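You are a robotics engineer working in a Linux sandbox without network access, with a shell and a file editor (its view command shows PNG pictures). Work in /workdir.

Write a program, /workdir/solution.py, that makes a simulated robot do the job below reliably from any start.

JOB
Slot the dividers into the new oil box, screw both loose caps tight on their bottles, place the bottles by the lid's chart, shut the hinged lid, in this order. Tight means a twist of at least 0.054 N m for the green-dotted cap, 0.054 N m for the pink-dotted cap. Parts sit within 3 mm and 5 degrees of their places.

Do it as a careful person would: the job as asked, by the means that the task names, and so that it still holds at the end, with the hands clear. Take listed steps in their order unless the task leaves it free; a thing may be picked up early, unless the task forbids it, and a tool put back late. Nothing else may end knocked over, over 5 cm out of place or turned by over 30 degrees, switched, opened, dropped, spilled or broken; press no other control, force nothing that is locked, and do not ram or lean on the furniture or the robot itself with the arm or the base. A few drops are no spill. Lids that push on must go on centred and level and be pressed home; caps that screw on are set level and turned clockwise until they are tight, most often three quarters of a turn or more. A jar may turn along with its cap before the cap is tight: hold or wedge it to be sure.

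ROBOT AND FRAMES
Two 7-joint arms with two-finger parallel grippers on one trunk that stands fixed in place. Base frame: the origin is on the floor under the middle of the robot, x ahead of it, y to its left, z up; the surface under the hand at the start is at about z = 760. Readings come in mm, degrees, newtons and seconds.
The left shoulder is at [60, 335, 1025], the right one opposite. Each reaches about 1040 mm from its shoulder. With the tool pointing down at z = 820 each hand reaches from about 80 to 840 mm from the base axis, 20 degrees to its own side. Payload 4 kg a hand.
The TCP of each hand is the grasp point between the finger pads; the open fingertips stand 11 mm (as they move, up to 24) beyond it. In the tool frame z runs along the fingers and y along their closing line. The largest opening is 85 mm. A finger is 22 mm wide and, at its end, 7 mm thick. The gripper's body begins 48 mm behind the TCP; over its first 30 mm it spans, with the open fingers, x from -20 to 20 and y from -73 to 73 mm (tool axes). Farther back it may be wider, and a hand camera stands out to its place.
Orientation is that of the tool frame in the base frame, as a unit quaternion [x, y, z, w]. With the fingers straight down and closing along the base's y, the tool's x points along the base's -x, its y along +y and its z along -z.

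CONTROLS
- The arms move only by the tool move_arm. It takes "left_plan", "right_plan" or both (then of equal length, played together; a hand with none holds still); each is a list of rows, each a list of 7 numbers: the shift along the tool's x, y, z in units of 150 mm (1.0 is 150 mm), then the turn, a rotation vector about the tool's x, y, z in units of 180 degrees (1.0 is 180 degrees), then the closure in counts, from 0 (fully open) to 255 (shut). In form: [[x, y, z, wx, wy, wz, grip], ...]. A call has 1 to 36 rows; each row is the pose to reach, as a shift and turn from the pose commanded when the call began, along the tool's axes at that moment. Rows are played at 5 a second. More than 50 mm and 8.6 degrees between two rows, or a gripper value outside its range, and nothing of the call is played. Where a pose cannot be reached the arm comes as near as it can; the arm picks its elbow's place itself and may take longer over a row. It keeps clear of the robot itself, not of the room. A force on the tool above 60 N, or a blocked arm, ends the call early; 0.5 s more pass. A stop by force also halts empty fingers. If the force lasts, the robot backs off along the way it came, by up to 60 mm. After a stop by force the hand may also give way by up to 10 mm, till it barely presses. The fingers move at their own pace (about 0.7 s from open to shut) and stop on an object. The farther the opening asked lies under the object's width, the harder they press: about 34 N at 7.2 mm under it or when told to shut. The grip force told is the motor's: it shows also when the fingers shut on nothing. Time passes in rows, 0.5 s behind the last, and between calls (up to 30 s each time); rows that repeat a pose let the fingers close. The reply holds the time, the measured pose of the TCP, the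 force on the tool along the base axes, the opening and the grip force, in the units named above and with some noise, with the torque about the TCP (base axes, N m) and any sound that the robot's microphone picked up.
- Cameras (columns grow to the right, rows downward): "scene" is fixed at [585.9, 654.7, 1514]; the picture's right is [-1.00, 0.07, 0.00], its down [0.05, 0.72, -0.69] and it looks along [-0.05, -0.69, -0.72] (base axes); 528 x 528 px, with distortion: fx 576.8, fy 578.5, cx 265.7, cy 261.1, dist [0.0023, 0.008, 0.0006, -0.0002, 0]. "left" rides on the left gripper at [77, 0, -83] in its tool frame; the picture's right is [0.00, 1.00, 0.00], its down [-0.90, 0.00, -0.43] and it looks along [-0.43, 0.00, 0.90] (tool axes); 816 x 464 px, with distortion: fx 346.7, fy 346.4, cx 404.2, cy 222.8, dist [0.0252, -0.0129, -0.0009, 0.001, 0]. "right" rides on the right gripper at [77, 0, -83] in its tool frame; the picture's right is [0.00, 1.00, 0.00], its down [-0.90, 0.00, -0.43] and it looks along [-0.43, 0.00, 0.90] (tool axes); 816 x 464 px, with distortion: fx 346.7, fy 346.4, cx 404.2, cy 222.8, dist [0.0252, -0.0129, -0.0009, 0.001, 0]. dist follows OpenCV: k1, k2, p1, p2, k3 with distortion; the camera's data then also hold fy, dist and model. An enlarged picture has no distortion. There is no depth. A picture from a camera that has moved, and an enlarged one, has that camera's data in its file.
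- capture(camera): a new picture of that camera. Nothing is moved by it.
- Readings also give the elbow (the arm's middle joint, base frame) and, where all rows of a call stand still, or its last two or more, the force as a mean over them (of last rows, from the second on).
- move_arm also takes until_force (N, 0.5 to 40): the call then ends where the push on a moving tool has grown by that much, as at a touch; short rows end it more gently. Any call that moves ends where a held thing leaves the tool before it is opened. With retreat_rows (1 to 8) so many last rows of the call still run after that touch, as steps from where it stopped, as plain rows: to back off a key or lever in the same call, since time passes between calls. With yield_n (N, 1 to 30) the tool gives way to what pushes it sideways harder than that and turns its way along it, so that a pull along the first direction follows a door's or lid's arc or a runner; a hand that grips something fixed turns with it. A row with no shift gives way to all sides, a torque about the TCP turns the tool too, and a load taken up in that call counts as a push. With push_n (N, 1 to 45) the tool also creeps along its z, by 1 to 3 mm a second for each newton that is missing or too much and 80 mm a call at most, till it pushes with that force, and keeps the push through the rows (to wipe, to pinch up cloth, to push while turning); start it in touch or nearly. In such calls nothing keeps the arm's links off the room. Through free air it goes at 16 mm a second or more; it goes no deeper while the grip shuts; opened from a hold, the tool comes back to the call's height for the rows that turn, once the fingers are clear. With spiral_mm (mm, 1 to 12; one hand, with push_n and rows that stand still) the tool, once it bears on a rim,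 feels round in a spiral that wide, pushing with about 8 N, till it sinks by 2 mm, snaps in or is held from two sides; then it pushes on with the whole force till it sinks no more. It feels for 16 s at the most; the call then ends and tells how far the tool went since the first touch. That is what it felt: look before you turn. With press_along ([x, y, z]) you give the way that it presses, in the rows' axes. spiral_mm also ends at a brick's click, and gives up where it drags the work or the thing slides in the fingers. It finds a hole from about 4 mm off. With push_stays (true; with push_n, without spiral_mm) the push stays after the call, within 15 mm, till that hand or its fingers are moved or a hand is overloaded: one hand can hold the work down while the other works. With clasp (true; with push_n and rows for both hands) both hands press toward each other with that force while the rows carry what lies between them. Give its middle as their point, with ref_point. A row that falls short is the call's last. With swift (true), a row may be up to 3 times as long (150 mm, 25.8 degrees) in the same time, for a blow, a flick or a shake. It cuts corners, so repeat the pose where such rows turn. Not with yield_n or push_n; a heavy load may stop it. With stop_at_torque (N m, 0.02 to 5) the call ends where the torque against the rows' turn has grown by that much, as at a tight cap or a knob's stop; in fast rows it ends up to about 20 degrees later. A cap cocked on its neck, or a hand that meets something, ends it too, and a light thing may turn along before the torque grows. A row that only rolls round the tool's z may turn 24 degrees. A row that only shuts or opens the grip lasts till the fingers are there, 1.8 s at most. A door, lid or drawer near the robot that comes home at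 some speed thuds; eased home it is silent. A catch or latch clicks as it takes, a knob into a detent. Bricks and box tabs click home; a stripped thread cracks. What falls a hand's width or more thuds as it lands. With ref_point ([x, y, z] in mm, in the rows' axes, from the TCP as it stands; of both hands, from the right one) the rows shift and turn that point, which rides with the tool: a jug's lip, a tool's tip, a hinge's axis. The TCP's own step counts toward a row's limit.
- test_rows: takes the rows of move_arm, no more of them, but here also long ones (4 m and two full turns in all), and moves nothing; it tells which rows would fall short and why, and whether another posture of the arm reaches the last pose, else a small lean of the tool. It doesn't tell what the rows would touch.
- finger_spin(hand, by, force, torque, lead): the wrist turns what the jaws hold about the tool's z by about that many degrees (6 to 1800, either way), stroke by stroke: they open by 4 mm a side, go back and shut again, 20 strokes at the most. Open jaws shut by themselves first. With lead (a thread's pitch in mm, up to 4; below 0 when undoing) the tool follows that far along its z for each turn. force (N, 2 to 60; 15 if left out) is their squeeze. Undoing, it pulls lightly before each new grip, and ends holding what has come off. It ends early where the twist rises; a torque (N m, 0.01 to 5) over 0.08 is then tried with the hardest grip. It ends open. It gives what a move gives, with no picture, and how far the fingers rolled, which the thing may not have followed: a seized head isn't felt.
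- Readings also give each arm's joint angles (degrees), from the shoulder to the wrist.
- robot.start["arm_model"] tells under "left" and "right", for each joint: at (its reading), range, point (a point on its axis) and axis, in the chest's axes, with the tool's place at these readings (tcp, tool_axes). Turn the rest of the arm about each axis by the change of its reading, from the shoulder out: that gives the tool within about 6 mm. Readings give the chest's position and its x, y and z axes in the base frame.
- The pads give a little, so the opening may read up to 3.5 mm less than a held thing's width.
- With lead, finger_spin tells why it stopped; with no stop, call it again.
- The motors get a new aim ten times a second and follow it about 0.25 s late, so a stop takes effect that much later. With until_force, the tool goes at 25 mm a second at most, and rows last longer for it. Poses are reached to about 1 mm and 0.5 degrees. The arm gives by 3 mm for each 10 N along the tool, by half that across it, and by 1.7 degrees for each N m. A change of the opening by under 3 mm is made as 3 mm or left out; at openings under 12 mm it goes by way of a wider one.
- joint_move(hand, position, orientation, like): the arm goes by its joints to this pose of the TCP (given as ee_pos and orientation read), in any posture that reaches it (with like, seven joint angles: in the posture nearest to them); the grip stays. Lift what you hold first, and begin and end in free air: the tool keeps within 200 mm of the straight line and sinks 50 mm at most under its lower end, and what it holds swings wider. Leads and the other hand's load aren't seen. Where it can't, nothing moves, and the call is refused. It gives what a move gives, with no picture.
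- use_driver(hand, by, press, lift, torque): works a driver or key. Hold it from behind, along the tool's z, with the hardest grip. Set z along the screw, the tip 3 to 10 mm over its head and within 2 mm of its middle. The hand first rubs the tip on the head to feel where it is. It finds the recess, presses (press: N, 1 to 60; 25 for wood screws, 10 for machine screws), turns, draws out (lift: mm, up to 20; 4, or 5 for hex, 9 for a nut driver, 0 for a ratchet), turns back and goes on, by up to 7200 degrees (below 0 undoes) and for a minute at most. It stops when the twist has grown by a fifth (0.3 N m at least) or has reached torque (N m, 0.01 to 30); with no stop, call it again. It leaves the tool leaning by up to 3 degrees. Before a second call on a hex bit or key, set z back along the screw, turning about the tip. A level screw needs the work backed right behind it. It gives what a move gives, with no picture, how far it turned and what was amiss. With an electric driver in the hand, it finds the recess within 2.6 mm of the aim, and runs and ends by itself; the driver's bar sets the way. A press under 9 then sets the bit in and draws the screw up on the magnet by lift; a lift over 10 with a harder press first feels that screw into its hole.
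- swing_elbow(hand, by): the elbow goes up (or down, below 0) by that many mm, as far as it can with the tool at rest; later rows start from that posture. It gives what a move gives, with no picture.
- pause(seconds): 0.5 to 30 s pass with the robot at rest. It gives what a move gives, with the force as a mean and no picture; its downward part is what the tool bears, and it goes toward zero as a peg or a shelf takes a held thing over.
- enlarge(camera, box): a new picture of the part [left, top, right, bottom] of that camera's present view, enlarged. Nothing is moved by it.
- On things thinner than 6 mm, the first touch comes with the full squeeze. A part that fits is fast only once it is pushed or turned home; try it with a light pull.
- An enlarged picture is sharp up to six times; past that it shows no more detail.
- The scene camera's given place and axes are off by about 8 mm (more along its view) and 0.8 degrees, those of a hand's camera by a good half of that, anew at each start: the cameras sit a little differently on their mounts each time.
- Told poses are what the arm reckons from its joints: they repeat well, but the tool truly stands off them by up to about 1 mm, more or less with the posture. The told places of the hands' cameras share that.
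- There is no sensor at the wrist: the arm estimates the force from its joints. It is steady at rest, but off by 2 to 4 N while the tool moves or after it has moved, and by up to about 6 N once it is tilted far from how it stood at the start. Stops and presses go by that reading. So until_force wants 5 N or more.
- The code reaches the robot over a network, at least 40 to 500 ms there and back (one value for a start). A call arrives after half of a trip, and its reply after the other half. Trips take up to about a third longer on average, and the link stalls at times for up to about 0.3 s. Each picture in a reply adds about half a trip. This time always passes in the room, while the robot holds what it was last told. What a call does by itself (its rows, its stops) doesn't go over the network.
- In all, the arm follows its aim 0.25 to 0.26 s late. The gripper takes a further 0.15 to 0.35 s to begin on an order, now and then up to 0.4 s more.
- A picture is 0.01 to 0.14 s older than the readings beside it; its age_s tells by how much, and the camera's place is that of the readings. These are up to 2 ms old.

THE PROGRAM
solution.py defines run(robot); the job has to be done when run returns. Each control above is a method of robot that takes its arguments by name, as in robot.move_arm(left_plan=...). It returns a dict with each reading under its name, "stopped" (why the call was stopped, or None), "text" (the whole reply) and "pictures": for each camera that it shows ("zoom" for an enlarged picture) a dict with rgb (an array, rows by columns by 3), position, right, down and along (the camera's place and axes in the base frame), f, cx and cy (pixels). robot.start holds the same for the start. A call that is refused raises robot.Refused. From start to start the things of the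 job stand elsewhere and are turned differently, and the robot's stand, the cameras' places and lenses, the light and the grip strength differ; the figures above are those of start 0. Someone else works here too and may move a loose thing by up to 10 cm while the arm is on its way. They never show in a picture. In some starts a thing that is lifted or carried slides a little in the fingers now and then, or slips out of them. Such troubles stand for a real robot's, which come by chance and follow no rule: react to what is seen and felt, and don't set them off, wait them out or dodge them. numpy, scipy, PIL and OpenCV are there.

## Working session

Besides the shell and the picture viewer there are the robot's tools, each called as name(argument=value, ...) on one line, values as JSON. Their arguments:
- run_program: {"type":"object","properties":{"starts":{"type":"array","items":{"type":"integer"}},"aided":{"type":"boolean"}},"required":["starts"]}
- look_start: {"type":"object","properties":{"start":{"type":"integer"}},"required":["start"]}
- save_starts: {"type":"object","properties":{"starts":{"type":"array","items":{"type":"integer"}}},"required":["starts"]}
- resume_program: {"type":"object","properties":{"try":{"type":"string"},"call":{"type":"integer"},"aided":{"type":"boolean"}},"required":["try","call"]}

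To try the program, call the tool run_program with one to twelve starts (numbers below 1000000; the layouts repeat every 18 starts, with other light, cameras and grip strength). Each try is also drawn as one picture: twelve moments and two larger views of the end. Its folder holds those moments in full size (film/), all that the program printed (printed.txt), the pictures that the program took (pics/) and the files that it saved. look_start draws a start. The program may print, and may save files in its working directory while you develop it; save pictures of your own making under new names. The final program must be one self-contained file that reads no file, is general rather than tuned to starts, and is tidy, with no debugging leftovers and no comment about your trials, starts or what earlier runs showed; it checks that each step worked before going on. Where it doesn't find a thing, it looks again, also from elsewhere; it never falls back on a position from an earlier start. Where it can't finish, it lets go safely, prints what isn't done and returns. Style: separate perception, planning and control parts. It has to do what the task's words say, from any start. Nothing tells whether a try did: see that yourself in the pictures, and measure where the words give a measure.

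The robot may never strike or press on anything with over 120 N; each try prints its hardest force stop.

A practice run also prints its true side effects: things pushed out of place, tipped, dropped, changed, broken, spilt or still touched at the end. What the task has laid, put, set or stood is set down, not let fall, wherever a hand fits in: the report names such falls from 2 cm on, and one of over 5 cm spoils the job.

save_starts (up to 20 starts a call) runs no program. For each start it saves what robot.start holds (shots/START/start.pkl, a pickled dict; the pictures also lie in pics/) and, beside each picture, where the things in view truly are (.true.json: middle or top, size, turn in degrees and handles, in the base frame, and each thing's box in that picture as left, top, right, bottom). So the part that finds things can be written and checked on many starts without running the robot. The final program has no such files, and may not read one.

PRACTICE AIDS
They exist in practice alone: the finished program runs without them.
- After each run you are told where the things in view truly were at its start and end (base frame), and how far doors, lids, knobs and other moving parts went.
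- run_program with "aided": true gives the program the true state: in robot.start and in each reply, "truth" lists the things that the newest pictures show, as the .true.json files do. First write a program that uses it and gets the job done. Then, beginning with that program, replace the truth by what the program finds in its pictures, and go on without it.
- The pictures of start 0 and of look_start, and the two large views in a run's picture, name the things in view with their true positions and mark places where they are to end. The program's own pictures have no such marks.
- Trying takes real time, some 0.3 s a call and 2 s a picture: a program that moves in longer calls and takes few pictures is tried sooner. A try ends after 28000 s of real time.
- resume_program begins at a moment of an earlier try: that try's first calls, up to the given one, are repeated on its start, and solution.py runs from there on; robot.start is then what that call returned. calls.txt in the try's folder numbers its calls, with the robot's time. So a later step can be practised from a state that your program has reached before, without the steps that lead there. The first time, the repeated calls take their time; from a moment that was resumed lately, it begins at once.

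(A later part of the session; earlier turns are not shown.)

```bash
cd /workdir && cat src/30_planning.py
```

```text
# ======================================================================================
# Planning
# ======================================================================================

SHOULDER = {"left": np.array([60.0, 335.0, 1025.0]), "right": np.array([60.0, -335.0, 1025.0])}
UPPER_ARM, FOREARM, WRIST_TO_TCP = 421.0, 314.4, 309.5
WRIST_RANGE = (265.0, 712.0)            # distance from the shoulder at which the arm is at ease
ROLL_RANGE = 160.0                      # either way from the direction in which the arm points
JAW_CLEARANCE = 12.0                    # the jaws come down this much wider than the thing


def item_shape(item):
    """Points on a bottle or cap."""
    across = np.linalg.svd(item.axis[None])[2][1:]
    ring = np.array([heading(a)[:2] for a in range(0, 360, 45)]) @ across * item.radius
    return np.vstack([item.base + h * item.axis + ring for h in np.linspace(0.0, HEIGHT[item.kind], 4)])


def divider_shape(divider):
    points = lattice((-divider.length / 2, 0, -DIVIDER_HEIGHT), (divider.length / 2, 0, 0), 12.0)
    return divider.top + points @ rotation(divider.yaw * UP).T


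def between(start, goal, shift=15.0, turn=8.0):
    """Poses on the straight way from one pose to the other, the first left out."""
    change = goal - start
    swing = np.hypot(abs(change[3]) + abs(change[5]), change[4])
    count = int(max(1, np.ceil(norm(change[:3]) / shift), np.ceil(swing / turn)))
    return [start + change * k / count for k in range(1, count + 1)]


def tray(middle, frame, half_depth):
    """The five boards of the box or of its lid, each as middle, axes and half size."""
    half, boards = np.r_[BOX_HALF, half_depth], []
    for axis, end in ((0, 1), (0, -1), (1, 1), (1, -1), (2, 1)):
        size = half.copy()
        size[axis] = WALL / 2 if axis < 2 else (FLOOR_Z - MAT_Z) / 2
        boards.append((middle + end * (half[axis] - size[axis]) * frame[:, axis], frame, size))
    return boards


class Obstacles:
    """What stands on the table, as blocks and cylinders, but for the thing that is handled."""

    def __init__(self, world, without=None):
        box, self.mat = world.box, world.mat
        self.blocks = (
            tray(box.point(0.0, 0.0, (MAT_Z + RIM_Z) / 2), box.axes * [1, 1, -1], (RIM_Z - MAT_Z) / 2)
            + tray(box.lid_point(world.lid, LID_LENGTH / 2, 0.0, LID_DEPTH / 2), box.lid_axes(world.lid), LID_DEPTH / 2))
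        for divider in world.dividers + box.slots()[:world.seated]:
            if divider is not without:
                size = np.array([divider.length, DIVIDER_THICKNESS, DIVIDER_HEIGHT]) / 2
                self.blocks.append((divider.top - size[2] * UP, rotation(divider.yaw * UP), size))
        for holder in world.holders:
            self.blocks.append((np.r_[holder.top[:2], MAT_Z], rotation(holder.yaw * UP), np.array([42.0, 10.0, 13.0])))
        self.cylinders = []
        for item in world.items:
            if item is not without:
                self.cylinders.append((item.base, item.axis, CAP_RADIUS, HEIGHT[item.kind]))
                if item.kind != "cap":
                    self.cylinders.append((item.base, item.axis, BODY_RADIUS, 37.0))

    def distance(self, points):
        """How far each point is from the nearest thing (the table and the mat aside)."""
        gaps = [np.abs((points - middle) @ frame) - half for middle, frame, half in self.blocks]
        for base, axis, radius, length in self.cylinders:
            along = (points - base) @ axis
            out = norm(points - base - along[:, None] * axis)
            gaps.append(np.c_[out - radius, np.abs(along - length / 2) - length / 2, np.full(len(out), -1e3)])
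        gaps = np.array(gaps)
        return (norm(np.maximum(gaps, 0.0)) + np.minimum(gaps.max(axis=2), 0.0)).min(axis=0)

    def clearance(self, shape, hand_poses, enough=30.0):
        """The least gap that a shape, riding with the tool, leaves at these poses."""
        points = np.vstack([p[:3] + shape @ axes(p).T for p in hand_poses])
        ground = np.where(self.mat.margin(points) > -2.0, MAT_Z, TABLE_Z)
        if np.any(points[:, 2] < ground - 0.5):
            return -10.0
        points = points[points[:, 2] < RIM_Z + LID_LENGTH + enough]
        return min(enough, self.distance(points).min()) if len(points) else enough


def facing(hand, point):
    return azimuth(point[:3] - SHOULDER[hand])


def unwound(hand, hand_pose):
    """The same pose, its side given by the angle that keeps the wrist nearest to mid-range."""
    middle = facing(hand, hand_pose)
    return pose(hand_pose[:3], middle + wrap(hand_pose[3] - middle), *hand_pose[4:])


def wrist_and_elbow(hand, hand_pose):
    """Where they are, from the shoulder, when the elbow is as high as it can be."""
    wrist = hand_pose[:3] - WRIST_TO_TCP * axes(hand_pose)[:, 2] - SHOULDER[hand]
    span = norm(wrist)
    rise = (np.arcsin(wrist[2] / span)
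            + np.arccos(np.clip((UPPER_ARM ** 2 + span ** 2 - FOREARM ** 2) / (2 * UPPER_ARM * span), -1.0, 1.0)))
    return wrist, UPPER_ARM * (np.cos(rise) * heading(azimuth(wrist)) + np.sin(rise) * UP)


def in_reach(hand, hand_pose, roll=ROLL_RANGE, bend=12.0):
    """Whether the arm takes that pose well away from its limits and from straight joints."""
    wrist, elbow = wrist_and_elbow(hand, hand_pose)
    forearm, tool, outward = (wrist - elbow) / FOREARM, axes(hand_pose)[:, 2], heading(azimuth(wrist))
    inward = forearm[2] * outward - (forearm @ outward) * UP
    bent = np.arccos(np.clip(forearm @ tool, -1.0, 1.0))
    return bool(WRIST_RANGE[0] < norm(wrist) < WRIST_RANGE[1] and elbow @ outward > 80.0
                and bend < np.degrees(bent) < 113.0 and tool @ inward > -0.5 * np.sin(bent)
                and abs(hand_pose[3] - facing(hand, hand_pose)) <= roll)


def route(obstacles, shape, start, goal, margin=10.0):
    """Up, across and down again, as low as the way is free."""
    for height in max(start[2], goal[2]) + np.arange(0.0, 300.0, 12.0):
        corners = [raised(p, height - p[2]) for p in (start, goal)]
        if obstacles.clearance(shape, corners[:1] + between(*corners, 20.0, 12.0)) >= margin:
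            break
    way = [start] + corners + [goal]
    return [b for a, b in zip(way, way[1:]) if norm(b - a) > 0.5 or b is goal]


def viewpoint(target, side, lean, distance, tilt=0.0):
    """The pose in which the hand's camera looks straight at the target from that far."""
    attitude = pose(np.zeros(3), side, lean, tilt)
    return shifted(attitude, target - axes(attitude) @ (CAMERA_AT + distance * CAMERA_ALONG))


def reachable_viewpoint(hand, world, target, side, lean, distance):
    """That viewpoint, slanted away from the shoulder and drawn back as far as it has to be."""
    obstacles, shape = Obstacles(world), hand_shape(85.0)
    outward = np.radians(side - facing(hand, target))
    for extra, slant in product((0.0, 30.0, 60.0), (0.0, 8.0, 16.0, 24.0, 32.0, 40.0, -10.0, -20.0)):
        view = unwound(hand, viewpoint(target, side, lean + slant * np.cos(outward), distance + extra,
                                       -slant * np.sin(outward)))
        if in_reach(hand, view) and obstacles.clearance(shape, [view]) > 15.0:
            return view
    return None


def calibration_views(hand, world):
    """Poses that show the box from all round, near and far, and in different parts of the picture."""
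    middle, way = world.box.point(0.0, 0.0, RIM_Z), 1.0 if hand == "right" else -1.0
    for turn, lean, distance, aside in ((140, 0, 270, 90), (140, 0, 270, -90), (50, 15, 200, 0), (-40, 15, 330, 60),
                                        (-130, 0, 220, -70), (-130, 0, 220, 70)):
        side = facing(hand, middle) + way * turn
        view = reachable_viewpoint(hand, world, middle + aside * heading(side + 90.0), side, lean, distance)
        if view is not None:
            yield view


def survey_view(hand, eye, target, side):
    """A pose with the camera near `eye` that has the target in the clear part of the picture."""
    changes = product((0.0, -40.0, 40.0, 80.0, 120.0), (0.0, 40.0, 80.0), (0.0, 20.0, -20.0))
    for out, drop, turn in sorted(changes, key=lambda change: abs(change[0]) + 1.5 * change[1] + 2.5 * abs(change[2])):
        camera = eye + out * heading(facing(hand, eye)) - drop * UP
        sight = unit(target - camera) @ rotation((side + turn) * UP)
        attitude = pose(np.zeros(3), side + turn, np.degrees(np.arctan2(sight[0], -sight[2])) + 14.0,
                        np.degrees(np.arcsin(sight[1])) / 2)
        view = unwound(hand, shifted(attitude, camera - axes(attitude) @ CAMERA_AT))
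        if in_reach(hand, view):
            return view
    return None


def pad_reach(lean):
    """How far below the TCP the lowest corner of a pad is at that lean."""
    return TIP * np.cos(np.radians(lean)) + PAD_HALF * np.sin(np.radians(abs(lean)))


def jaw_clearance(world, item):
    return JAW_CLEARANCE / 2 if world.box.holds(item.base) else JAW_CLEARANCE


def pad_line(item):
    """How near to its base the pads may come: they take bottles by the cap or neck."""
    return {"bottle": 44.0, "open": 42.0, "cap": 2.5}[item.kind]


def grasp_from_above(item, side, lean, shallow=0.0):
    point = item.base + (pad_line(item) + shallow + pad_reach(lean)) * UP
    return pose(point - 18.0 * np.sin(np.radians(lean)) * heading(side), side, lean)


def grasp_lying(item, lean):
    """The hand leans over the item's top end; with a lean below 0 the camera is on that side."""
    along = heading(azimuth(item.axis))
    point = (item.base + (pad_line(item) + pad_reach(90.0 - abs(lean))) * along
             + (2.5 - item.radius + pad_reach(lean)) * UP)
    return pose(point, azimuth(along if lean < 0 else -along), lean)


def grasp_across(item, turn, aside):
    """Straight down on a lying item: on a cap, or on the body of a bottle."""
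    point = item.base + (min(HEIGHT[item.kind] / 2, 22.0) + aside) * item.axis
    return pose(point + (2.5 - item.radius + TIP) * UP, azimuth(item.axis) + turn)


def moved_with(grasp, before, after):
    """The same grasp of an item that is not quite where it was."""
    turn = wrap(azimuth(after.axis) - azimuth(before.axis)) if before.lying else 0.0
    return pose(after.middle + rotation(turn * UP) @ (grasp[:3] - before.middle), grasp[3] + turn, *grasp[4:])


def delivery(grasp, point, target, side, lean):
    """The pose that brings a point of the thing, taken in that grasp, to the target.

    The point lies in the thing's middle plane, which the jaws have drawn to their own middle.
    """
    attitude = pose(np.zeros(3), side, lean)
    return shifted(attitude, target - axes(attitude) @ (in_tool(grasp, point) * [1, 0, 1]))


def rate(hand, obstacles, shape, hand_pose, rise=60.0, roll=ROLL_RANGE):
    """The gap that the hand keeps on its way down to that pose, or None out of reach."""
    if not (in_reach(hand, hand_pose, roll) and in_reach(hand, raised(hand_pose, rise), roll)):
        return None
    return obstacles.clearance(shape, [raised(hand_pose, h) for h in np.linspace(0.0, rise, 4)], 12.0)


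def best_side(hand, obstacles, opening, pose_at):
    """Of all sides, the pose with the most room and the least twist of the wrist, with its merit."""
    shape, options = hand_shape(opening), []
    for side in np.arange(-180.0, 180.0, 15.0):
        option = unwound(hand, pose_at(side))
        gap = rate(hand, obstacles, shape, option)
        if gap is not None and gap > 0.5:
            options.append((gap - abs(option[3] - facing(hand, option)) / 45.0, option))
    return max(options, key=lambda option: option[0], default=(-np.inf, None))


def plan_transfer(hand, world, item, target, leans=(0.0, 10.0, 18.0, 26.0)):
    """A grasp of an upright item, and the pose that stands it at the target."""
    obstacles, width = Obstacles(world, item), 2 * CAP_RADIUS
    there, plans = replace(item, base=target), []
    for lean in leans:
        merit_down, down = best_side(hand, obstacles, width + jaw_clearance(world, there), lambda s: grasp_from_above(there, s, lean))
        if down is not None:
            merit_up, up = best_side(hand, obstacles, width + jaw_clearance(world, item), lambda s: grasp_from_above(item, s, lean))
            if up is not None:
                plans.append((min(merit_up, merit_down) - lean / 10.0, up, down))
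    if not plans:
        raise Setback("no free grasp")
    return max(plans, key=lambda plan: plan[0])[1:]


def plan_cap_grasp(hand, world, cap):
    """A grasp of an upright cap; a shallow one where the mat's edge is in the way."""
    obstacles = Obstacles(world, cap)
    for shallow in (0.0, MAT_Z - TABLE_Z - 1.0):
        _, grasp = best_side(hand, obstacles, 2 * CAP_RADIUS + JAW_CLEARANCE,
                             lambda side: grasp_from_above(cap, side, 0.0, shallow))
        if grasp is not None:
            return grasp
    raise Setback("no free grasp of the cap")


def grasp_divider(divider, side, lean):
    point = divider.top + (pad_reach(lean) - 13.0 - abs(lean) / 10.0) * UP
    return pose(point - 18.0 * np.sin(np.radians(lean)) * heading(side), side, lean)


def plan_divider(hand, world, divider, slot):
    """A grasp of a standing divider that will do for the slot too, the camera at its outer end."""
    obstacles, plans = Obstacles(world, divider), []
    wide, narrow = hand_shape(24.0), hand_shape(12.0)
    for lean, flip in product((0.0, 10.0, -10.0, 20.0, -20.0, 28.0, -28.0), (0.0, 180.0)):
        up = unwound(hand, grasp_divider(divider, divider.yaw + flip, lean))
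        down = unwound(hand, grasp_divider(slot, slot.yaw, lean))
        gaps = rate(hand, obstacles, wide, up), rate(hand, obstacles, narrow, down, roll=166.0)
        if None not in gaps and min(gaps) > -1.0:
            plans.append((min(gaps) - abs(lean) / 4.0 - abs(up[3] - down[3]) / 90.0, up))
    if not plans:
        raise Setback("no free grasp of the divider")
    return max(plans, key=lambda plan: plan[0])[1]


def plans_to_hold(world, item, grasp):
    """Ways for the right hand to hold the body of a bottle that hangs in the left hand.

    Each is the left hand's pose, and the right hand's poses in waiting and at the bottle.
    """
    obstacles, shape = Obstacles(world, item), hand_shape(45.0)
    for lift, across, side in product((60.0, 85.0), (10.0, -30.0, 50.0), (90.0, 75.0, 55.0)):
        base = world.box.point(-BOX_HALF[0] - 35.0, across, MAT_Z + lift)
        left = delivery(grasp, item.base, base, side, 0.0)
        hold = pose(base + 17.0 * UP, side, 85.0)
        waiting, hold = (shifted(hold, -back * axes(hold)[:, 2]) for back in (130.0, 13.0))
        if (in_reach("left", left) and in_reach("right", hold) and in_reach("right", waiting)
                and obstacles.clearance(shape, [waiting, *between(waiting, hold, 40.0)]) > 6.0):
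            yield left, waiting, hold


def free_spots(world, item, room=24.0):
    """Places on the mat where the item could stand with room around it, the nearest first."""
    mat = world.mat
    spots = lattice((*-mat.half, MAT_Z), (*mat.half, MAT_Z), 14.0) @ rotation(mat.yaw * UP).T + np.r_[mat.centre, 0.0]
    spots = spots[mat.margin(spots) > 22.0]
    obstacles = Obstacles(world, item)
    gaps = np.min([obstacles.distance(spots + h * UP) for h in (10.0, 50.0, 110.0)], axis=0)
    spots = spots[gaps > item.radius + room]
    return spots[np.argsort(norm(spots - item.middle))]


def room_to_turn(world, bottle, place):
    """Whether the left hand can turn all the way round on the bottle, were it to stand there."""
    sides = facing("left", place) + np.arange(-ROLL_RANGE, ROLL_RANGE + 1.0, 20.0)
    poses = [grasp_from_above(Item("bottle", place, UP), side, 0.0) for side in sides]
    return (in_reach("left", raised(poses[1], 60.0))
            and Obstacles(world, bottle).clearance(hand_shape(2 * CAP_RADIUS + JAW_CLEARANCE), poses) > 2.5)


def plans_to_stand_up(hand, world, item):
    """Pairs of a grasp of a lying item and the pose that stands it on the mat, the best first."""
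    obstacles, plans = Obstacles(world, item), []
    shape = hand_shape(2 * item.radius + JAW_CLEARANCE)
    spots = free_spots(world, item)
    for lean in (-22.0, -32.0, 45.0):
        grasp = unwound(hand, grasp_lying(item, lean))
        gap_up = rate(hand, obstacles, shape, grasp)
        if gap_up is None or gap_up < 0.5:
            continue
        for spot, side in product(spots[:80:5], np.arange(-180.0, 180.0, 20.0)):
            down = unwound(hand, delivery(grasp, item.base, spot, side, lean - 90.0 * np.sign(lean)))
            way = between(raised(grasp, 50.0), raised(down, 30.0), 100.0, 15.0)
            if all(in_reach(hand, p, 125.0, 25.0) for p in way[::-1]):
                gap = rate(hand, obstacles, shape, down, 40.0) or 0.0
                if gap > 5.0:
                    cost = abs(down[3] - grasp[3]) / 60.0 + norm(spot - item.middle) / 30.0 + abs(lean) / 8.0
                    plans.append((cost - min(gap, gap_up), grasp, down))
    return [plan[1:] for plan in sorted(plans, key=lambda plan: plan[0])]


def plan_to_lay_elsewhere(hand, world, item):
    """A grasp of a lying item from above, and the pose that lays it where it is easily stood up."""
    obstacles, shape = Obstacles(world, item), hand_shape(2 * item.radius + JAW_CLEARANCE)
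    grasps = [unwound(hand, grasp_across(item, turn, aside)) for aside, turn in product((0.0, 6.0, -6.0), (0.0, 180.0))]
    grasps = [grasp for grasp in grasps if (rate(hand, obstacles, shape, grasp) or 0.0) > 0.5][:2]
    for spot, turn, grasp in product(free_spots(world, item, 30.0)[::6], (90.0, -90.0, 45.0), grasps):
        middle = spot + item.radius * UP
        laid = replace(item, base=middle - HEIGHT[item.kind] / 2 * heading(turn), axis=heading(turn))
        down = unwound(hand, delivery(grasp, item.middle, middle, grasp[3] + turn - azimuth(item.axis), 0.0))
        later = unwound(hand, grasp_lying(laid, -22.0))
        if (all((rate(hand, obstacles, shape, p) or 0.0) > 5.0 for p in (down, later))
                and plans_to_stand_up(hand, replace(world, items=[laid if i is item else i for i in world.items]), laid)):
            return grasp, down
    raise Setback("no way to stand the thing up")


def lid_path(box, side, offset):
    """Poses and openings with which the open jaws, astride the lid, swing it shut.

    The far finger pushes the lid over; then the lid sinks onto the near one and rides it down.
    """
    path = []
    for angle in np.arange(LID_OPEN, 3.9, -2.0):
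        slant = np.interp(angle, [0.0, 50.0, 70.0], [45.0, 40.0, 28.0])
        attitude = pose(np.zeros(3), box.yaw + side, 0.0, -slant * np.sign(side))
        along = axes(attitude)[:, 2]
        across = np.cross(along, box.axes[:, 1])
        across *= np.sign(across[2])
        lip, back = (box.lid_point(angle, LID_LENGTH, offset, out) for out in (0.0, LID_DEPTH))
        opening = np.interp(angle, [20.0, 40.0, 62.0, 80.0], [85.0, 58.0, 58.0, 85.0])
        tip = np.interp(opening, [45.0, 65.0, 85.0], [21.7, 17.5, 11.0])
        bite = np.interp(angle, [4.0, 14.0, 60.0, 90.0], [4.0, 15.0, 15.0, 11.0])
        pushing = np.clip((angle - 50.0) / 6.0, 0.0, 1.0)
        middle = pushing * (back @ across - opening / 2) + (1 - pushing) * (lip @ across + opening / 2)
        depth = (max(lip @ along, back @ along) + bite) - tip
        point = lip + (middle - lip @ across) * across + (depth - lip @ along) * along
        path.append((shifted(attitude, point), opening))
        if angle == LID_OPEN:
            path = [(shifted(path[0][0], gap * across), opening) for gap in (12.0, 8.0, 4.0, 0.0)]
    return path + [(shifted(path[-1][0], -gap * across), opening) for gap in (2.0, 4.0, 6.0)]


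def near(hand_pose, other):
    """The same pose, its side counted within half a turn of the other's."""
    return pose(hand_pose[:3], other[3] + wrap(hand_pose[3] - other[3]), *hand_pose[4:])
```

```bash
cd /workdir && cat src/40_control.py
```

```text
# ======================================================================================
# Control
# ======================================================================================

def closure(opening):
    return float(np.clip(255.0 * (1.0 - opening / 85.0), 0.0, 255.0))


class Arm:
    """One arm. Rows count from the pose last commanded, so that pose is tracked here: each call
    ends a little off it at random, and a small filter averages those readings."""

    def __init__(self, robot, name):
        self.robot, self.name = robot, name
        self.reply, self.camera = robot.start, Camera()
        self.opening = self.width
        self.load = None                # points of the thing held, in the tool frame
        self.origin = None              # the pose in which it was grasped
        self.pose = pose(np.zeros(3), facing(name, self.read("ee_pos")))
        self.resync()

    def read(self, key):
        return np.array(self.reply[f"{self.name}_{key}"], float)

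    @property
    def width(self):
        return float(self.read("gripper_width"))

    def measured(self):
        """The pose as last read."""
        side, pitch, roll = Rotation.from_quat(self.read("orientation")).as_euler("ZYX", degrees=True)
        return pose(self.read("ee_pos"), self.pose[3] + wrap(side - self.pose[3]), -pitch, wrap(roll - 180.0))

    def resync(self):
        self.pose = self.measured()
        self.axes = axes(self.pose)
        self.doubt_shift, self.doubt_turn = 100.0, 10.0

    def look(self, target=None, half=None):
        """A picture from the hand's camera; with a target, enlarged to that far on either side."""
        hand_pose = self.measured()
        if target is None:
            picture = self.robot.capture(camera=self.name)["pictures"][self.name]
        else:
            box = zoom_box(self.robot.start["pictures"][self.name], hand_pose, target, half)
            picture = self.robot.enlarge(camera=self.name, box=box)["pictures"]["zoom"]
        return View(self.camera, picture, hand_pose, self.width)

    def rows(self, poses, openings):
        return [[*map(float, (p[:3] - self.pose[:3]) @ self.axes / 150.0),
                 *map(float, rotation_vector(self.axes.T @ axes(p)) / 180.0),
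                 closure(opening)] for p, opening in zip(poses, openings)]

    def send(self, rows, **options):
        self.reply = self.robot.move_arm(**{f"{self.name}_plan": rows}, **options)

    def play(self, poses, openings, **options):
        """One call of move_arm. Tells whether the last pose was reached."""
        self.send(self.rows(poses, openings), **options)
        start, goal = self.pose, poses[-1]
        self.opening = openings[-1]
        self.pose = (start + goal) / 2
        found = self.measured()
        miss, twist = found[:3] - goal[:3], rotation_vector(axes(found) @ axes(goal).T)
        if self.reply["stopped"] or "push_n" in options or norm(miss) > 4.0 or norm(twist) > 2.5:
            self.resync()
            return False
        self.pose, self.axes = goal.copy(), axes(goal)
        self.doubt_shift += np.radians(norm(goal[:3] - start[:3])) ** 2 * self.doubt_turn + 0.002
        gain = self.doubt_shift / (self.doubt_shift + 0.16)
        self.pose[:3] += gain * miss
        self.doubt_shift *= 1.0 - gain
        if norm(goal[3:] - start[3:]) > 1.0:
            gain = self.doubt_turn / (self.doubt_turn + 0.09)
            self.axes = rotation(gain * twist) @ self.axes
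            self.doubt_turn = self.doubt_turn * (1.0 - gain) + 0.001
        return True

    def follow(self, goals, opening=None, shift=45.0, turn=8.0, **options):
        """Goes through the poses, as far as it gets. Tells whether the last one was reached."""
        poses = [p for a, b in zip([self.pose, *goals], goals) for p in between(a, b, shift, turn)]
        opening = self.opening if opening is None else opening
        while poses:
            count = 1
            while count < min(36, len(poses)) and np.abs(poses[count] - self.pose)[3:].sum() < 175.0:
                count += 1
            arrived = self.play(poses[:count], [opening] * count, **options)
            poses = poses[count:]
            if self.load is not None and self.width < 1.0:
                self.load = None
                raise Setback("the thing slipped out of the fingers")
            if self.reply["stopped"]:
                return False
        return arrived

    def move(self, goals, opening=None, **options):
        """Like follow, in free air: the last pose has to be reached."""
        for _ in range(3):
            if self.follow(goals, opening, **options):
                return
            if self.reply["stopped"]:
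                raise Setback(self.reply["stopped"])
            goals = goals[-1:]
        raise Setback("a pose is out of reach")

    def lower(self, goal, force=6.0, step=5.0):
        """Goes slowly until it touches or arrives. Tells how far above the goal it ended."""
        self.follow([goal], shift=step, until_force=force)
        return self.read("ee_pos")[2] - goal[2]

    def feel_height(self, point, side, lean, force):
        """Presses with shut fingers on the point. Tells how far above it they met something."""
        touch = pose(point + pad_reach(lean) * UP - 18.0 * np.sin(np.radians(lean)) * heading(side), side, lean)
        self.move([raised(touch, 14.0)], 0.0)
        height = self.lower(raised(touch, -7.0), force, 3.0) - 7.0
        touched = self.reply["stopped"]
        self.rise(30.0)
        return height if touched else -np.inf

    def rise(self, height):
        """Straight up from where the hand is, whatever it was told last."""
        self.resync()
        self.move([raised(self.pose, height)])

    def roll(self, degrees, step, **options):
        """Turns the tool about its own axis; clockwise, seen from behind, is positive."""
        turns = np.linspace(0.0, degrees, int(np.ceil(abs(degrees) / step)) + 1)[1:]
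        self.send([[0.0] * 5 + [float(turn) / 180.0, closure(self.opening)] for turn in turns], **options)
        self.pose[3] -= degrees * (0.5 if self.reply["stopped"] else 1.0)
        self.resync()

    def jaws(self, opening):
        self.opening = opening
        self.send([[0.0] * 6 + [closure(opening)]])

    def grasp(self, points, width):
        """Shuts on a thing of that width, which then rides with the tool."""
        self.jaws(0.0)
        if not max(1.0, width - 3.5) < self.width < width + 1.5:
            raise Setback(f"the jaws closed to {self.width:.1f} mm on a thing {width:.0f} mm wide")
        self.origin = self.measured()
        self.load = in_tool(self.origin, points)

    def release(self, extra):
        self.load = None
        self.jaws(self.width + extra)

    def can_follow(self, goals):
        poses = [p for a, b in zip([self.pose, *goals], goals) for p in between(a, b, 200.0, 30.0)]
        reply = self.robot.test_rows(**{f"{self.name}_plan": self.rows(poses[:36], [self.opening] * 36)})
        return not reply.get(f"{self.name} hand would fall short")

    def travel(self, world, goal, opening=None, without=None):
        """Goes to the pose over whatever stands in the way."""
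        self.raise_elbow()
        shape = hand_shape(max(self.width, opening or 0.0))
        if self.load is not None:
            shape = np.vstack([shape, self.load])
        self.move(route(Obstacles(world, without), shape, self.pose, goal), opening)

    def raise_elbow(self):
        """Turning the wrist lets the elbow drift down and out; this brings it back up."""
        sunk = SHOULDER[self.name][2] + wrist_and_elbow(self.name, self.pose)[1][2] - self.read("elbow")[2]
        if sunk > 25.0:
            self.reply = self.robot.swing_elbow(hand=self.name, by=float(sunk))

    def unfold(self):
        """Where the wrist has flipped over, brings the arm back to its posture at the start."""
        joints = self.read("joint angles")
        if joints[5] < 10.0 or abs(joints[4]) > 90.0:
            like = [*self.robot.start[f"{self.name}_joint angles"][:6], 0.0]
            self.reply = self.robot.joint_move(hand=self.name, position=self.read("ee_pos").tolist(),
                                               orientation=self.read("orientation").tolist(), like=like)
            self.resync()

    def spin(self, degrees, torque, lead):
        """Turns a cap until the twist reaches that torque. Tells whether it did."""
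        self.reply = self.robot.finger_spin(hand=self.name, by=degrees, force=25.0, torque=torque, lead=lead)
        self.opening = self.width
        self.resync()
        return "rose to the torque" in (self.reply["stopped"] or "")
```

```bash
cd /workdir && cat src/50_job.py
```

```text
# ======================================================================================
# The job
# ======================================================================================

PARK = {"left": pose((500.0, 460.0, 1050.0), 0.0), "right": pose((500.0, -460.0, 1050.0), 0.0)}
OVERVIEWS = ((500.0, -40.0, 1120.0), (590.0, -80.0, 1060.0), (420.0, -40.0, 1120.0), (540.0, -180.0, 1080.0))
TIGHT_TWIST = 0.10                      # N m; well above the 0.054 N m that count as tight
THREAD_PITCH = 3.3
STROKE = 310.0                          # as far as the wrist turns a cap in one go
HOVER = 45.0                            # height above a grasp from which the last look is taken
PLACED_WITHIN = 2.2
SETBACKS_PER_STEP = 8


class Job:
    def __init__(self, robot):
        self.robot = robot
        self.left, self.right = Arm(robot, "left"), Arm(robot, "right")
        self.world = World()
        self.chart = None
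        self.loose = set()              # the numbers of the bottles whose caps are not tight yet

    # ---- looking -------------------------------------------------------------------

    def find_box(self, arm):
        for point in OVERVIEWS:
            arm.move([unwound(arm.name, pose(point, 180.0))], 0.0)
            view = arm.look()
            box = spot_box(view)
            if box is not None:
                self.world.box, self.world.mat = box, Mat(box.centre, np.full(2, 500.0), 0.0)
                return view
        raise Setback("the box is not in sight")

    def calibrate(self, arm):
        """Finds how the hand's camera really sits, from the box as it shows in several poses."""
        world, views = self.world, []
        for view_pose in calibration_views(arm.name, world):
            arm.travel(world, view_pose, 85.0)
            views.append(arm.look(world.box.point(0.0, 0.0, RIM_Z), 160.0))
        arm.camera.mount = np.zeros(6)
        arm.camera.grey = np.nanmedian([grey_of_mat(view, world.box) for view in views], axis=0)
        box = fit_box(views, world.box, calibrate=True)
        if box is None:
            raise Setback("the views of the box do not agree")
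        world.box = box
        return views

    def check_box(self, view):
        box = locate_box(view, self.world.box)
        if box is None:
            raise Setback("the box is not where it was")
        self.world.box = box

    def look_at_box(self, arm):
        middle = self.world.box.point(0.0, 0.0, RIM_Z)
        for turn, distance in ((110.0, 330.0), (40.0, 400.0), (-60.0, 400.0)):
            view_pose = reachable_viewpoint(arm.name, self.world, middle, facing(arm.name, middle) + turn, 12.0, distance)
            if view_pose is not None:
                arm.travel(self.world, view_pose, 85.0)
                with suppress(Setback):
                    return self.check_box(arm.look())
        raise Setback("the box is not in sight")

    def survey_dividers(self, arm):
        """Looks from two sides, and from more while dividers are missing."""
        world, views = self.world, []
        for x, y in ((-130.0, -190.0), (110.0, -190.0), (-10.0, -100.0), (-10.0, -290.0)):
            view_pose = survey_view(arm.name, world.box.point(x, y, MAT_Z + 360.0),
                                    world.box.point(-10.0, -170.0, MAT_Z), 90.0)
            if view_pose is not None:
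                arm.travel(world, view_pose, 0.0)
                views.append(arm.look())
            if len(views) > 1:
                world.dividers, world.holders = find_dividers(views, world)
                if len(world.dividers) == 4 - world.seated:
                    return

    def survey_items(self, arm):
        """Looks from two places, and from more until nine bottles and their caps are counted."""
        world, views = self.world, []
        places = [(-30.0, 30.0, 0.0), (-30.0, 290.0, 0.0), (-190.0, 200.0, 90.0), (-90.0, 400.0, 0.0),
                  (70.0, 170.0, 0.0), (-90.0, -90.0, 0.0)]
        for x, y, side in places:
            middle = world.box.point(-40.0, 0.5 * y + 80.0, MAT_Z + 30.0)
            view_pose = survey_view(arm.name, world.box.point(x, y, MAT_Z + 470.0), middle, side)
            if view_pose is not None:
                arm.travel(world, view_pose, 0.0)
                whole = arm.look()
                world.box = locate_box(whole, world.box) or world.box
                views.append(Mosaic([arm.look(middle + s * 85.0 * heading(side), 270.0) for s in (-1.0, 1.0)] + [whole]))
            if len(views) > 1:
                world.items = find_items(views, world)
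                name_items(world.items, self.chart)
                kinds = [item.kind for item in world.items]
                if len(kinds) - kinds.count("cap") == 9 and kinds.count("cap") == kinds.count("open"):
                    return
        raise Setback("not all bottles and caps are in sight")

    def look_at_chart(self, arm):
        box = self.world.box
        middle = box.lid_point(LID_OPEN, CHART_ROWS[1], 0.0, CHART_DEPTH)
        for turn, lean, distance in ((-170.0, -28.0, 290.0), (-150.0, -20.0, 330.0), (170.0, -35.0, 260.0)):
            view_pose = reachable_viewpoint(arm.name, self.world, middle, box.yaw + turn, lean, distance)
            if view_pose is not None:
                arm.travel(self.world, view_pose, 85.0)
                self.chart = read_chart(arm.look(middle, 140.0), box)
                if self.chart is not None:
                    return
        raise Setback("the chart cannot be read")

    def look_closely(self, arm, item):
        """Corrects the item's place from near by."""
        found = fit_item([arm.look(item.top, 55.0)], item, 7.0)
        if found is None:
            raise Setback("the thing is not where it was")
        item.base, item.axis = found.base, found.axis

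    # ---- handling ------------------------------------------------------------------

    def park(self, arm):
        if self.world.box is None:
            arm.move([PARK[arm.name]])
        elif norm(arm.pose - PARK[arm.name]) > 20.0:
            arm.travel(self.world, PARK[arm.name])
            arm.unfold()

    def other(self, arm):
        return self.right if arm is self.left else self.left

    def take(self, arm, item, grasp, width=None):
        """Looks at the item from just above, grasps and lifts it. Gives the grasp as it was made."""
        width = width or 2 * (NECK_RADIUS if item.kind == "open" else CAP_RADIUS)
        arm.travel(self.world, raised(grasp, HOVER), width + jaw_clearance(self.world, item))
        planned = replace(item)
        self.look_closely(arm, item)
        grasp = moved_with(grasp, planned, item)
        arm.move([raised(grasp, 22.0)])
        if arm.lower(grasp) > 2.0:
            raise Setback("the fingers came down on something")
        arm.grasp(item_shape(item), width)
        arm.look(item.top, 40.0)
        arm.move([raised(arm.pose, 50.0)], shift=15.0)
        return arm.origin

    def put(self, arm, item, down, extra=JAW_CLEARANCE, hover=14.0):
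        """Carries the held item over the pose, sets it down by touch and lets go."""
        arm.travel(self.world, raised(down, hover), without=item)
        if arm.lower(raised(down, -2.5)) > 11.5:
            raise Setback("the thing met something before it was down")
        arm.release(extra)

    def lay_elsewhere(self, arm, item):
        up, down = plan_to_lay_elsewhere(arm.name, self.world, item)
        spot = down[:3] + axes(down) @ in_tool(up, item.middle)
        grasp = self.take(arm, item, up, 2 * item.radius)
        self.put(arm, item, delivery(grasp, item.middle, spot, down[3], 0.0))
        arm.rise(40.0)

    def stand_up(self, arm, item):
        for up, down in plans_to_stand_up(arm.name, self.world, item)[:12]:
            if arm.can_follow([raised(up, 90.0), up, raised(up, 90.0), raised(down, 60.0), down]):
                break
        else:
            return self.lay_elsewhere(arm, item)
        spot = down[:3] + axes(down) @ in_tool(up, item.base)
        grasp = self.take(arm, item, up)
        self.put(arm, item, delivery(grasp, item.base, spot, *down[3:5]))
        item.base, item.axis = spot, UP
        arm.move([shifted(arm.pose, 25.0 * UP - 25.0 * axes(arm.pose)[:, 2])])
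        self.park(arm)

    def set_aside(self, arm, item, spot):
        up, down = plan_transfer(arm.name, self.world, item, spot)
        grasp = self.take(arm, item, up)
        self.put(arm, item, delivery(grasp, item.base, spot, *down[3:5]))
        item.base = spot
        arm.rise(30.0)

    def put_in_cell(self, arm, bottle):
        world, over_rim = self.world, RIM_Z - FLOOR_Z + 10.0
        up, down = plan_transfer(arm.name, world, bottle, world.box.cell(bottle.number))
        grasp = self.take(arm, bottle, up)
        for _ in range(3):
            cell = world.box.cell(bottle.number)
            arm.travel(world, raised(delivery(grasp, bottle.base, cell, *down[3:5]), over_rim + 18.0), without=bottle)
            self.check_box(arm.look())
            if norm(world.box.cell(bottle.number) - cell) < 5.0:
                break
        cell = world.box.cell(bottle.number)
        down = delivery(grasp, bottle.base, cell, *down[3:5])
        arm.move([raised(down, over_rim)])
        if arm.lower(raised(down, -2.5)) > 11.5:
            raise Setback("the bottle met something on its way into the cell")
        arm.release(JAW_CLEARANCE / 2)
        bottle.base = cell
        arm.rise(30.0)

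    def take_divider(self, arm, divider, slot):
        """Grasps and lifts a standing divider. Gives the middle of its top in the tool frame."""
        up = plan_divider(arm.name, self.world, divider, slot)
        arm.travel(self.world, raised(up, HOVER), 24.0)
        found = fit_divider([arm.look()], [divider], 6.0)
        if found is None:
            raise Setback("the divider is not where it was")
        up = grasp_divider(found, up[3] + wrap(found.yaw - divider.yaw), up[4])
        arm.move([raised(up, 18.0)])
        if arm.lower(up) > 2.0:
            raise Setback("the fingers came down on something")
        arm.grasp(divider_shape(found), DIVIDER_THICKNESS)
        arm.move([raised(arm.pose, 50.0)], shift=15.0)
        return in_tool(arm.origin, found.top) * [1, 0, 1], up[4]

    def insert(self, arm, divider):
        """Takes the divider to the next slot, lines its end up with the groove and presses it home."""
        world, depth = self.world, RIM_Z - FLOOR_Z
        held, lean = self.take_divider(arm, divider, world.box.slots()[world.seated])

        def seated(along, above):
            slot = world.box.slots()[world.seated]
            attitude = pose(slot.top + along * heading(slot.yaw) + above * UP, slot.yaw, lean)
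            return unwound(arm.name, shifted(attitude, -axes(attitude) @ held))

        for nudge in (0.0, -0.9, 0.9, -1.8, 1.8):
            arm.travel(world, seated(25.0, depth + 22.0), without=divider)
            self.check_box(arm.look())
            now = arm.measured()
            top, along = now[:3] + axes(now) @ held, heading(now[3])
            offset = end_offset(arm.look(top + divider.length / 2 * along - 20.0 * UP, 35.0), top, along, divider.length)
            held = held + (offset or 0.0) * along @ axes(now)
            arm.travel(world, seated(nudge, depth + 22.0), without=divider)
            arm.move([seated(nudge, depth + 9.0)])
            if arm.lower(seated(nudge, depth - 10.0), 5.0, 2.5) < 2.0:
                break
            arm.rise(22.0)
        else:
            raise Setback("the divider does not find its grooves")
        if arm.lower(seated(nudge, -1.5), 8.0) > 10.5:
            raise Setback("the divider did not go in")
        arm.release(9.0)
        arm.rise(28.0)
        world.dividers.remove(divider)

    def press_divider(self, arm):
        """Presses on the next slot's divider. Tells whether there is one, all the way down."""
        slot = self.world.box.slots()[self.world.seated]
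        return abs(arm.feel_height(slot.top, arm.pose[3], arm.pose[4], 10.0)) < 2.5

    def screw_on(self, arm, cap, bottle):
        """Sets the cap on the neck and runs it down, pressing the bottle onto the mat meanwhile."""
        grasp = self.take(arm, cap, plan_cap_grasp(arm.name, self.world, cap))
        side = facing(arm.name, bottle.base) + STROKE / 2

        def seated():
            return delivery(grasp, cap.base, bottle.base + CAP_REST * UP, side, 0.0)

        arm.travel(self.world, raised(seated(), 50.0), without=cap)
        self.look_closely(arm, bottle)
        arm.move([raised(seated(), 18.0)])
        if arm.lower(raised(seated(), -6.0)) > 12.0 or not arm.reply["stopped"]:
            raise Setback("the cap did not come to rest on the neck")
        self.world.items.remove(cap)
        bottle.kind, arm.load = "bottle", None
        arm.roll(STROKE, 12.0, push_n=10.0)
        arm.release(JAW_CLEARANCE)
        arm.rise(20.0)
        arm.roll(-STROKE, 22.0)
        arm.move([raised(grasp_from_above(bottle, side, 0.0), 15.0)])
        arm.lower(grasp_from_above(bottle, side, 0.0))
        arm.grasp(item_shape(bottle), 2 * CAP_RADIUS)
        arm.roll(STROKE, 12.0, push_n=10.0)
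        arm.release(JAW_CLEARANCE)
        arm.rise(40.0)

    def tighten(self, bottle):
        """The right hand holds the bottle while the left one turns the cap up to its twist."""
        left, right = self.left, self.right
        up, down = plan_transfer(left.name, self.world, bottle, bottle.base, leans=(0.0,))
        for station, waiting, hold in plans_to_hold(self.world, bottle, up):
            if right.can_follow([raised(waiting, 100.0), waiting, hold]):
                break
        else:
            raise Setback("no way to hold the bottle")
        self.park(left)
        right.move([raised(waiting, 100.0), waiting], 45.0)
        grasp = self.take(left, bottle, up)
        hanging = station[:3] + axes(station) @ (in_tool(grasp, bottle.base) * [1, 0, 1])
        left.travel(self.world, station, without=bottle)
        try:
            right.move([hold], shift=15.0)
            right.grasp(hanging[None], 2 * BODY_RADIUS)
            if any(left.spin(360.0, TIGHT_TWIST, THREAD_PITCH) for _ in range(2)):
                self.loose.discard(bottle.number)
            left.move([station])
            left.grasp(item_shape(replace(bottle, base=hanging)), 2 * CAP_RADIUS)
            left.origin = grasp
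        finally:
            right.release(20.0)
            right.move([waiting])
        self.put(left, bottle, grasp)
        left.rise(30.0)
        self.park(right)
        if bottle.number in self.loose:
            raise Setback("the cap did not come up to its twist")

    def swing_lid(self):
        box = self.world.box
        for arm, side in product((self.left, self.right) if box.centre[1] > 0 else (self.right, self.left), (90.0, -90.0)):
            path = lid_path(box, side, 25.0 if arm is self.left else -25.0)
            poses = [p for p, _ in path]
            above = shifted(poses[0], -45.0 * axes(poses[0])[:, 2])
            if arm.can_follow([above] + poses[::8] + poses[-1:]):
                break
        else:
            raise Setback("the lid is out of reach")
        self.park(self.other(arm))
        arm.travel(self.world, above, 85.0)
        arm.move(poses[:1], shift=10.0)
        for start in range(1, len(path), 30):
            if not arm.play(*zip(*path[start:start + 30]), until_force=15.0):
                raise Setback("the lid met something")
        self.world.lid = 0.0
        arm.move([shifted(arm.pose, -30.0 * axes(arm.pose)[:, 2] + 10.0 * UP)])
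        return arm

    def let_go(self, arm):
        """After a setback: puts back what the hand holds, opens it and takes it out of the way."""
        arm.resync()
        if arm.load is not None and arm.width > 1.0:
            with suppress(Setback):
                arm.rise(50.0)
                arm.move([raised(arm.origin, max(60.0, arm.pose[2] - arm.origin[2])), raised(arm.origin, 45.0)])
                arm.lower(raised(arm.origin, -2.5))
        if 1.0 < arm.width < 30.0 and arm.opening < arm.width - 1.0:
            arm.release(JAW_CLEARANCE / 2)
        arm.load = None
        with suppress(Setback, self.robot.Refused):
            if arm.pose[2] < 950.0:
                arm.rise(70.0)
            self.park(arm)

    # ---- the steps: each call does one piece and tells whether the step is complete ----

    def get_ready(self):
        left, right = self.left, self.right
        self.park(left)
        views = [self.find_box(right)]
        views += self.calibrate(right)
        mat = find_mat(views, self.world.box)
        if mat is None:
            raise Setback("the mat is not in sight")
        self.world.mat = mat
        self.park(right)
        self.calibrate(left)
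        self.look_at_chart(left)
        self.park(left)
        return True

    def slot_dividers(self):
        world, arm = self.world, self.right
        self.look_at_box(arm)
        self.survey_dividers(arm)
        while world.seated < 4:
            fitting = [d for d in world.dividers if d.length == world.box.slots()[world.seated].length]
            if not fitting:
                raise Setback("no divider for the next slot stands ready")
            self.insert(arm, fitting[0])
            if not self.press_divider(arm):
                raise Setback("the divider is not all the way down")
            world.seated += 1
        self.park(arm)
        return True

    def cap_bottles(self):
        world, arm = self.world, self.left
        self.survey_items(arm)
        self.loose |= {item.number for item in world.items if item.kind == "open"}
        if not self.loose:
            return True
        bottle = next(item for item in world.items if item.kind != "cap" and item.number == min(self.loose))
        if not bottle.upright:
            self.stand_up(arm, bottle)
        elif bottle.kind == "bottle":
            self.tighten(bottle)
        elif not room_to_turn(world, bottle, bottle.base):
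            self.set_aside(arm, bottle, next(spot for spot in free_spots(world, bottle) if room_to_turn(world, bottle, spot)))
        else:
            cap = min((item for item in world.items if item.kind == "cap"),
                      key=lambda cap: (cap.number != bottle.number, cap.upright))
            if cap.upright:
                self.screw_on(arm, cap, bottle)
            else:
                self.stand_up(arm, cap)
        return False

    def place_bottles(self):
        world, arm = self.world, self.left
        self.survey_items(arm)
        waiting = [item for item in world.items if norm(item.base - world.box.cell(item.number)) > PLACED_WITHIN]
        if not waiting:
            return True

        def blocked(bottle):
            return any(norm(other.base - world.box.cell(bottle.number)) < 20.0 for other in waiting if other is not bottle)

        bottle = min(waiting, key=lambda item: (not world.box.holds(item.base), item.lying, item.base[1]))
        if bottle.lying:
            self.stand_up(arm, bottle)
        elif blocked(bottle):
            self.set_aside(arm, bottle, free_spots(world, bottle)[0])
        else:
            self.put_in_cell(arm, bottle)
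        return False

    def shut_lid(self):
        arm = self.swing_lid()
        front = self.world.box.lid_point(0.0, LID_LENGTH - 20.0, 0.0, LID_DEPTH)
        side = facing(arm.name, front)
        arm.travel(self.world, pose(front + 60.0 * UP, side), 0.0)
        if not abs(arm.feel_height(front, side, 0.0, 8.0)) < 2.5:
            raise Setback("the lid is not down on the rim")
        return True

    def work_at(self, step):
        setbacks = 0
        for _ in range(30):
            try:
                if step():
                    return
            except (Setback, self.robot.Refused) as trouble:
                print("Setback:", trouble)
                for arm in (self.left, self.right):
                    self.let_go(arm)
                setbacks += 1
                if setbacks == SETBACKS_PER_STEP:
                    break
        raise Unfinished


def run(robot):
    job = Job(robot)
    steps = [("finding the box and reading its chart", job.get_ready), ("slotting the dividers", job.slot_dividers),
             ("screwing the caps tight", job.cap_bottles), ("placing the bottles", job.place_bottles),
             ("shutting the lid", job.shut_lid)]
    with suppress(Unfinished):
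        while steps:
            job.work_at(steps[0][1])
            print("Done:", steps.pop(0)[0])
    for arm in (job.left, job.right):
        job.let_go(arm)
    for name, _ in steps:
        print("Not done:", name)
```

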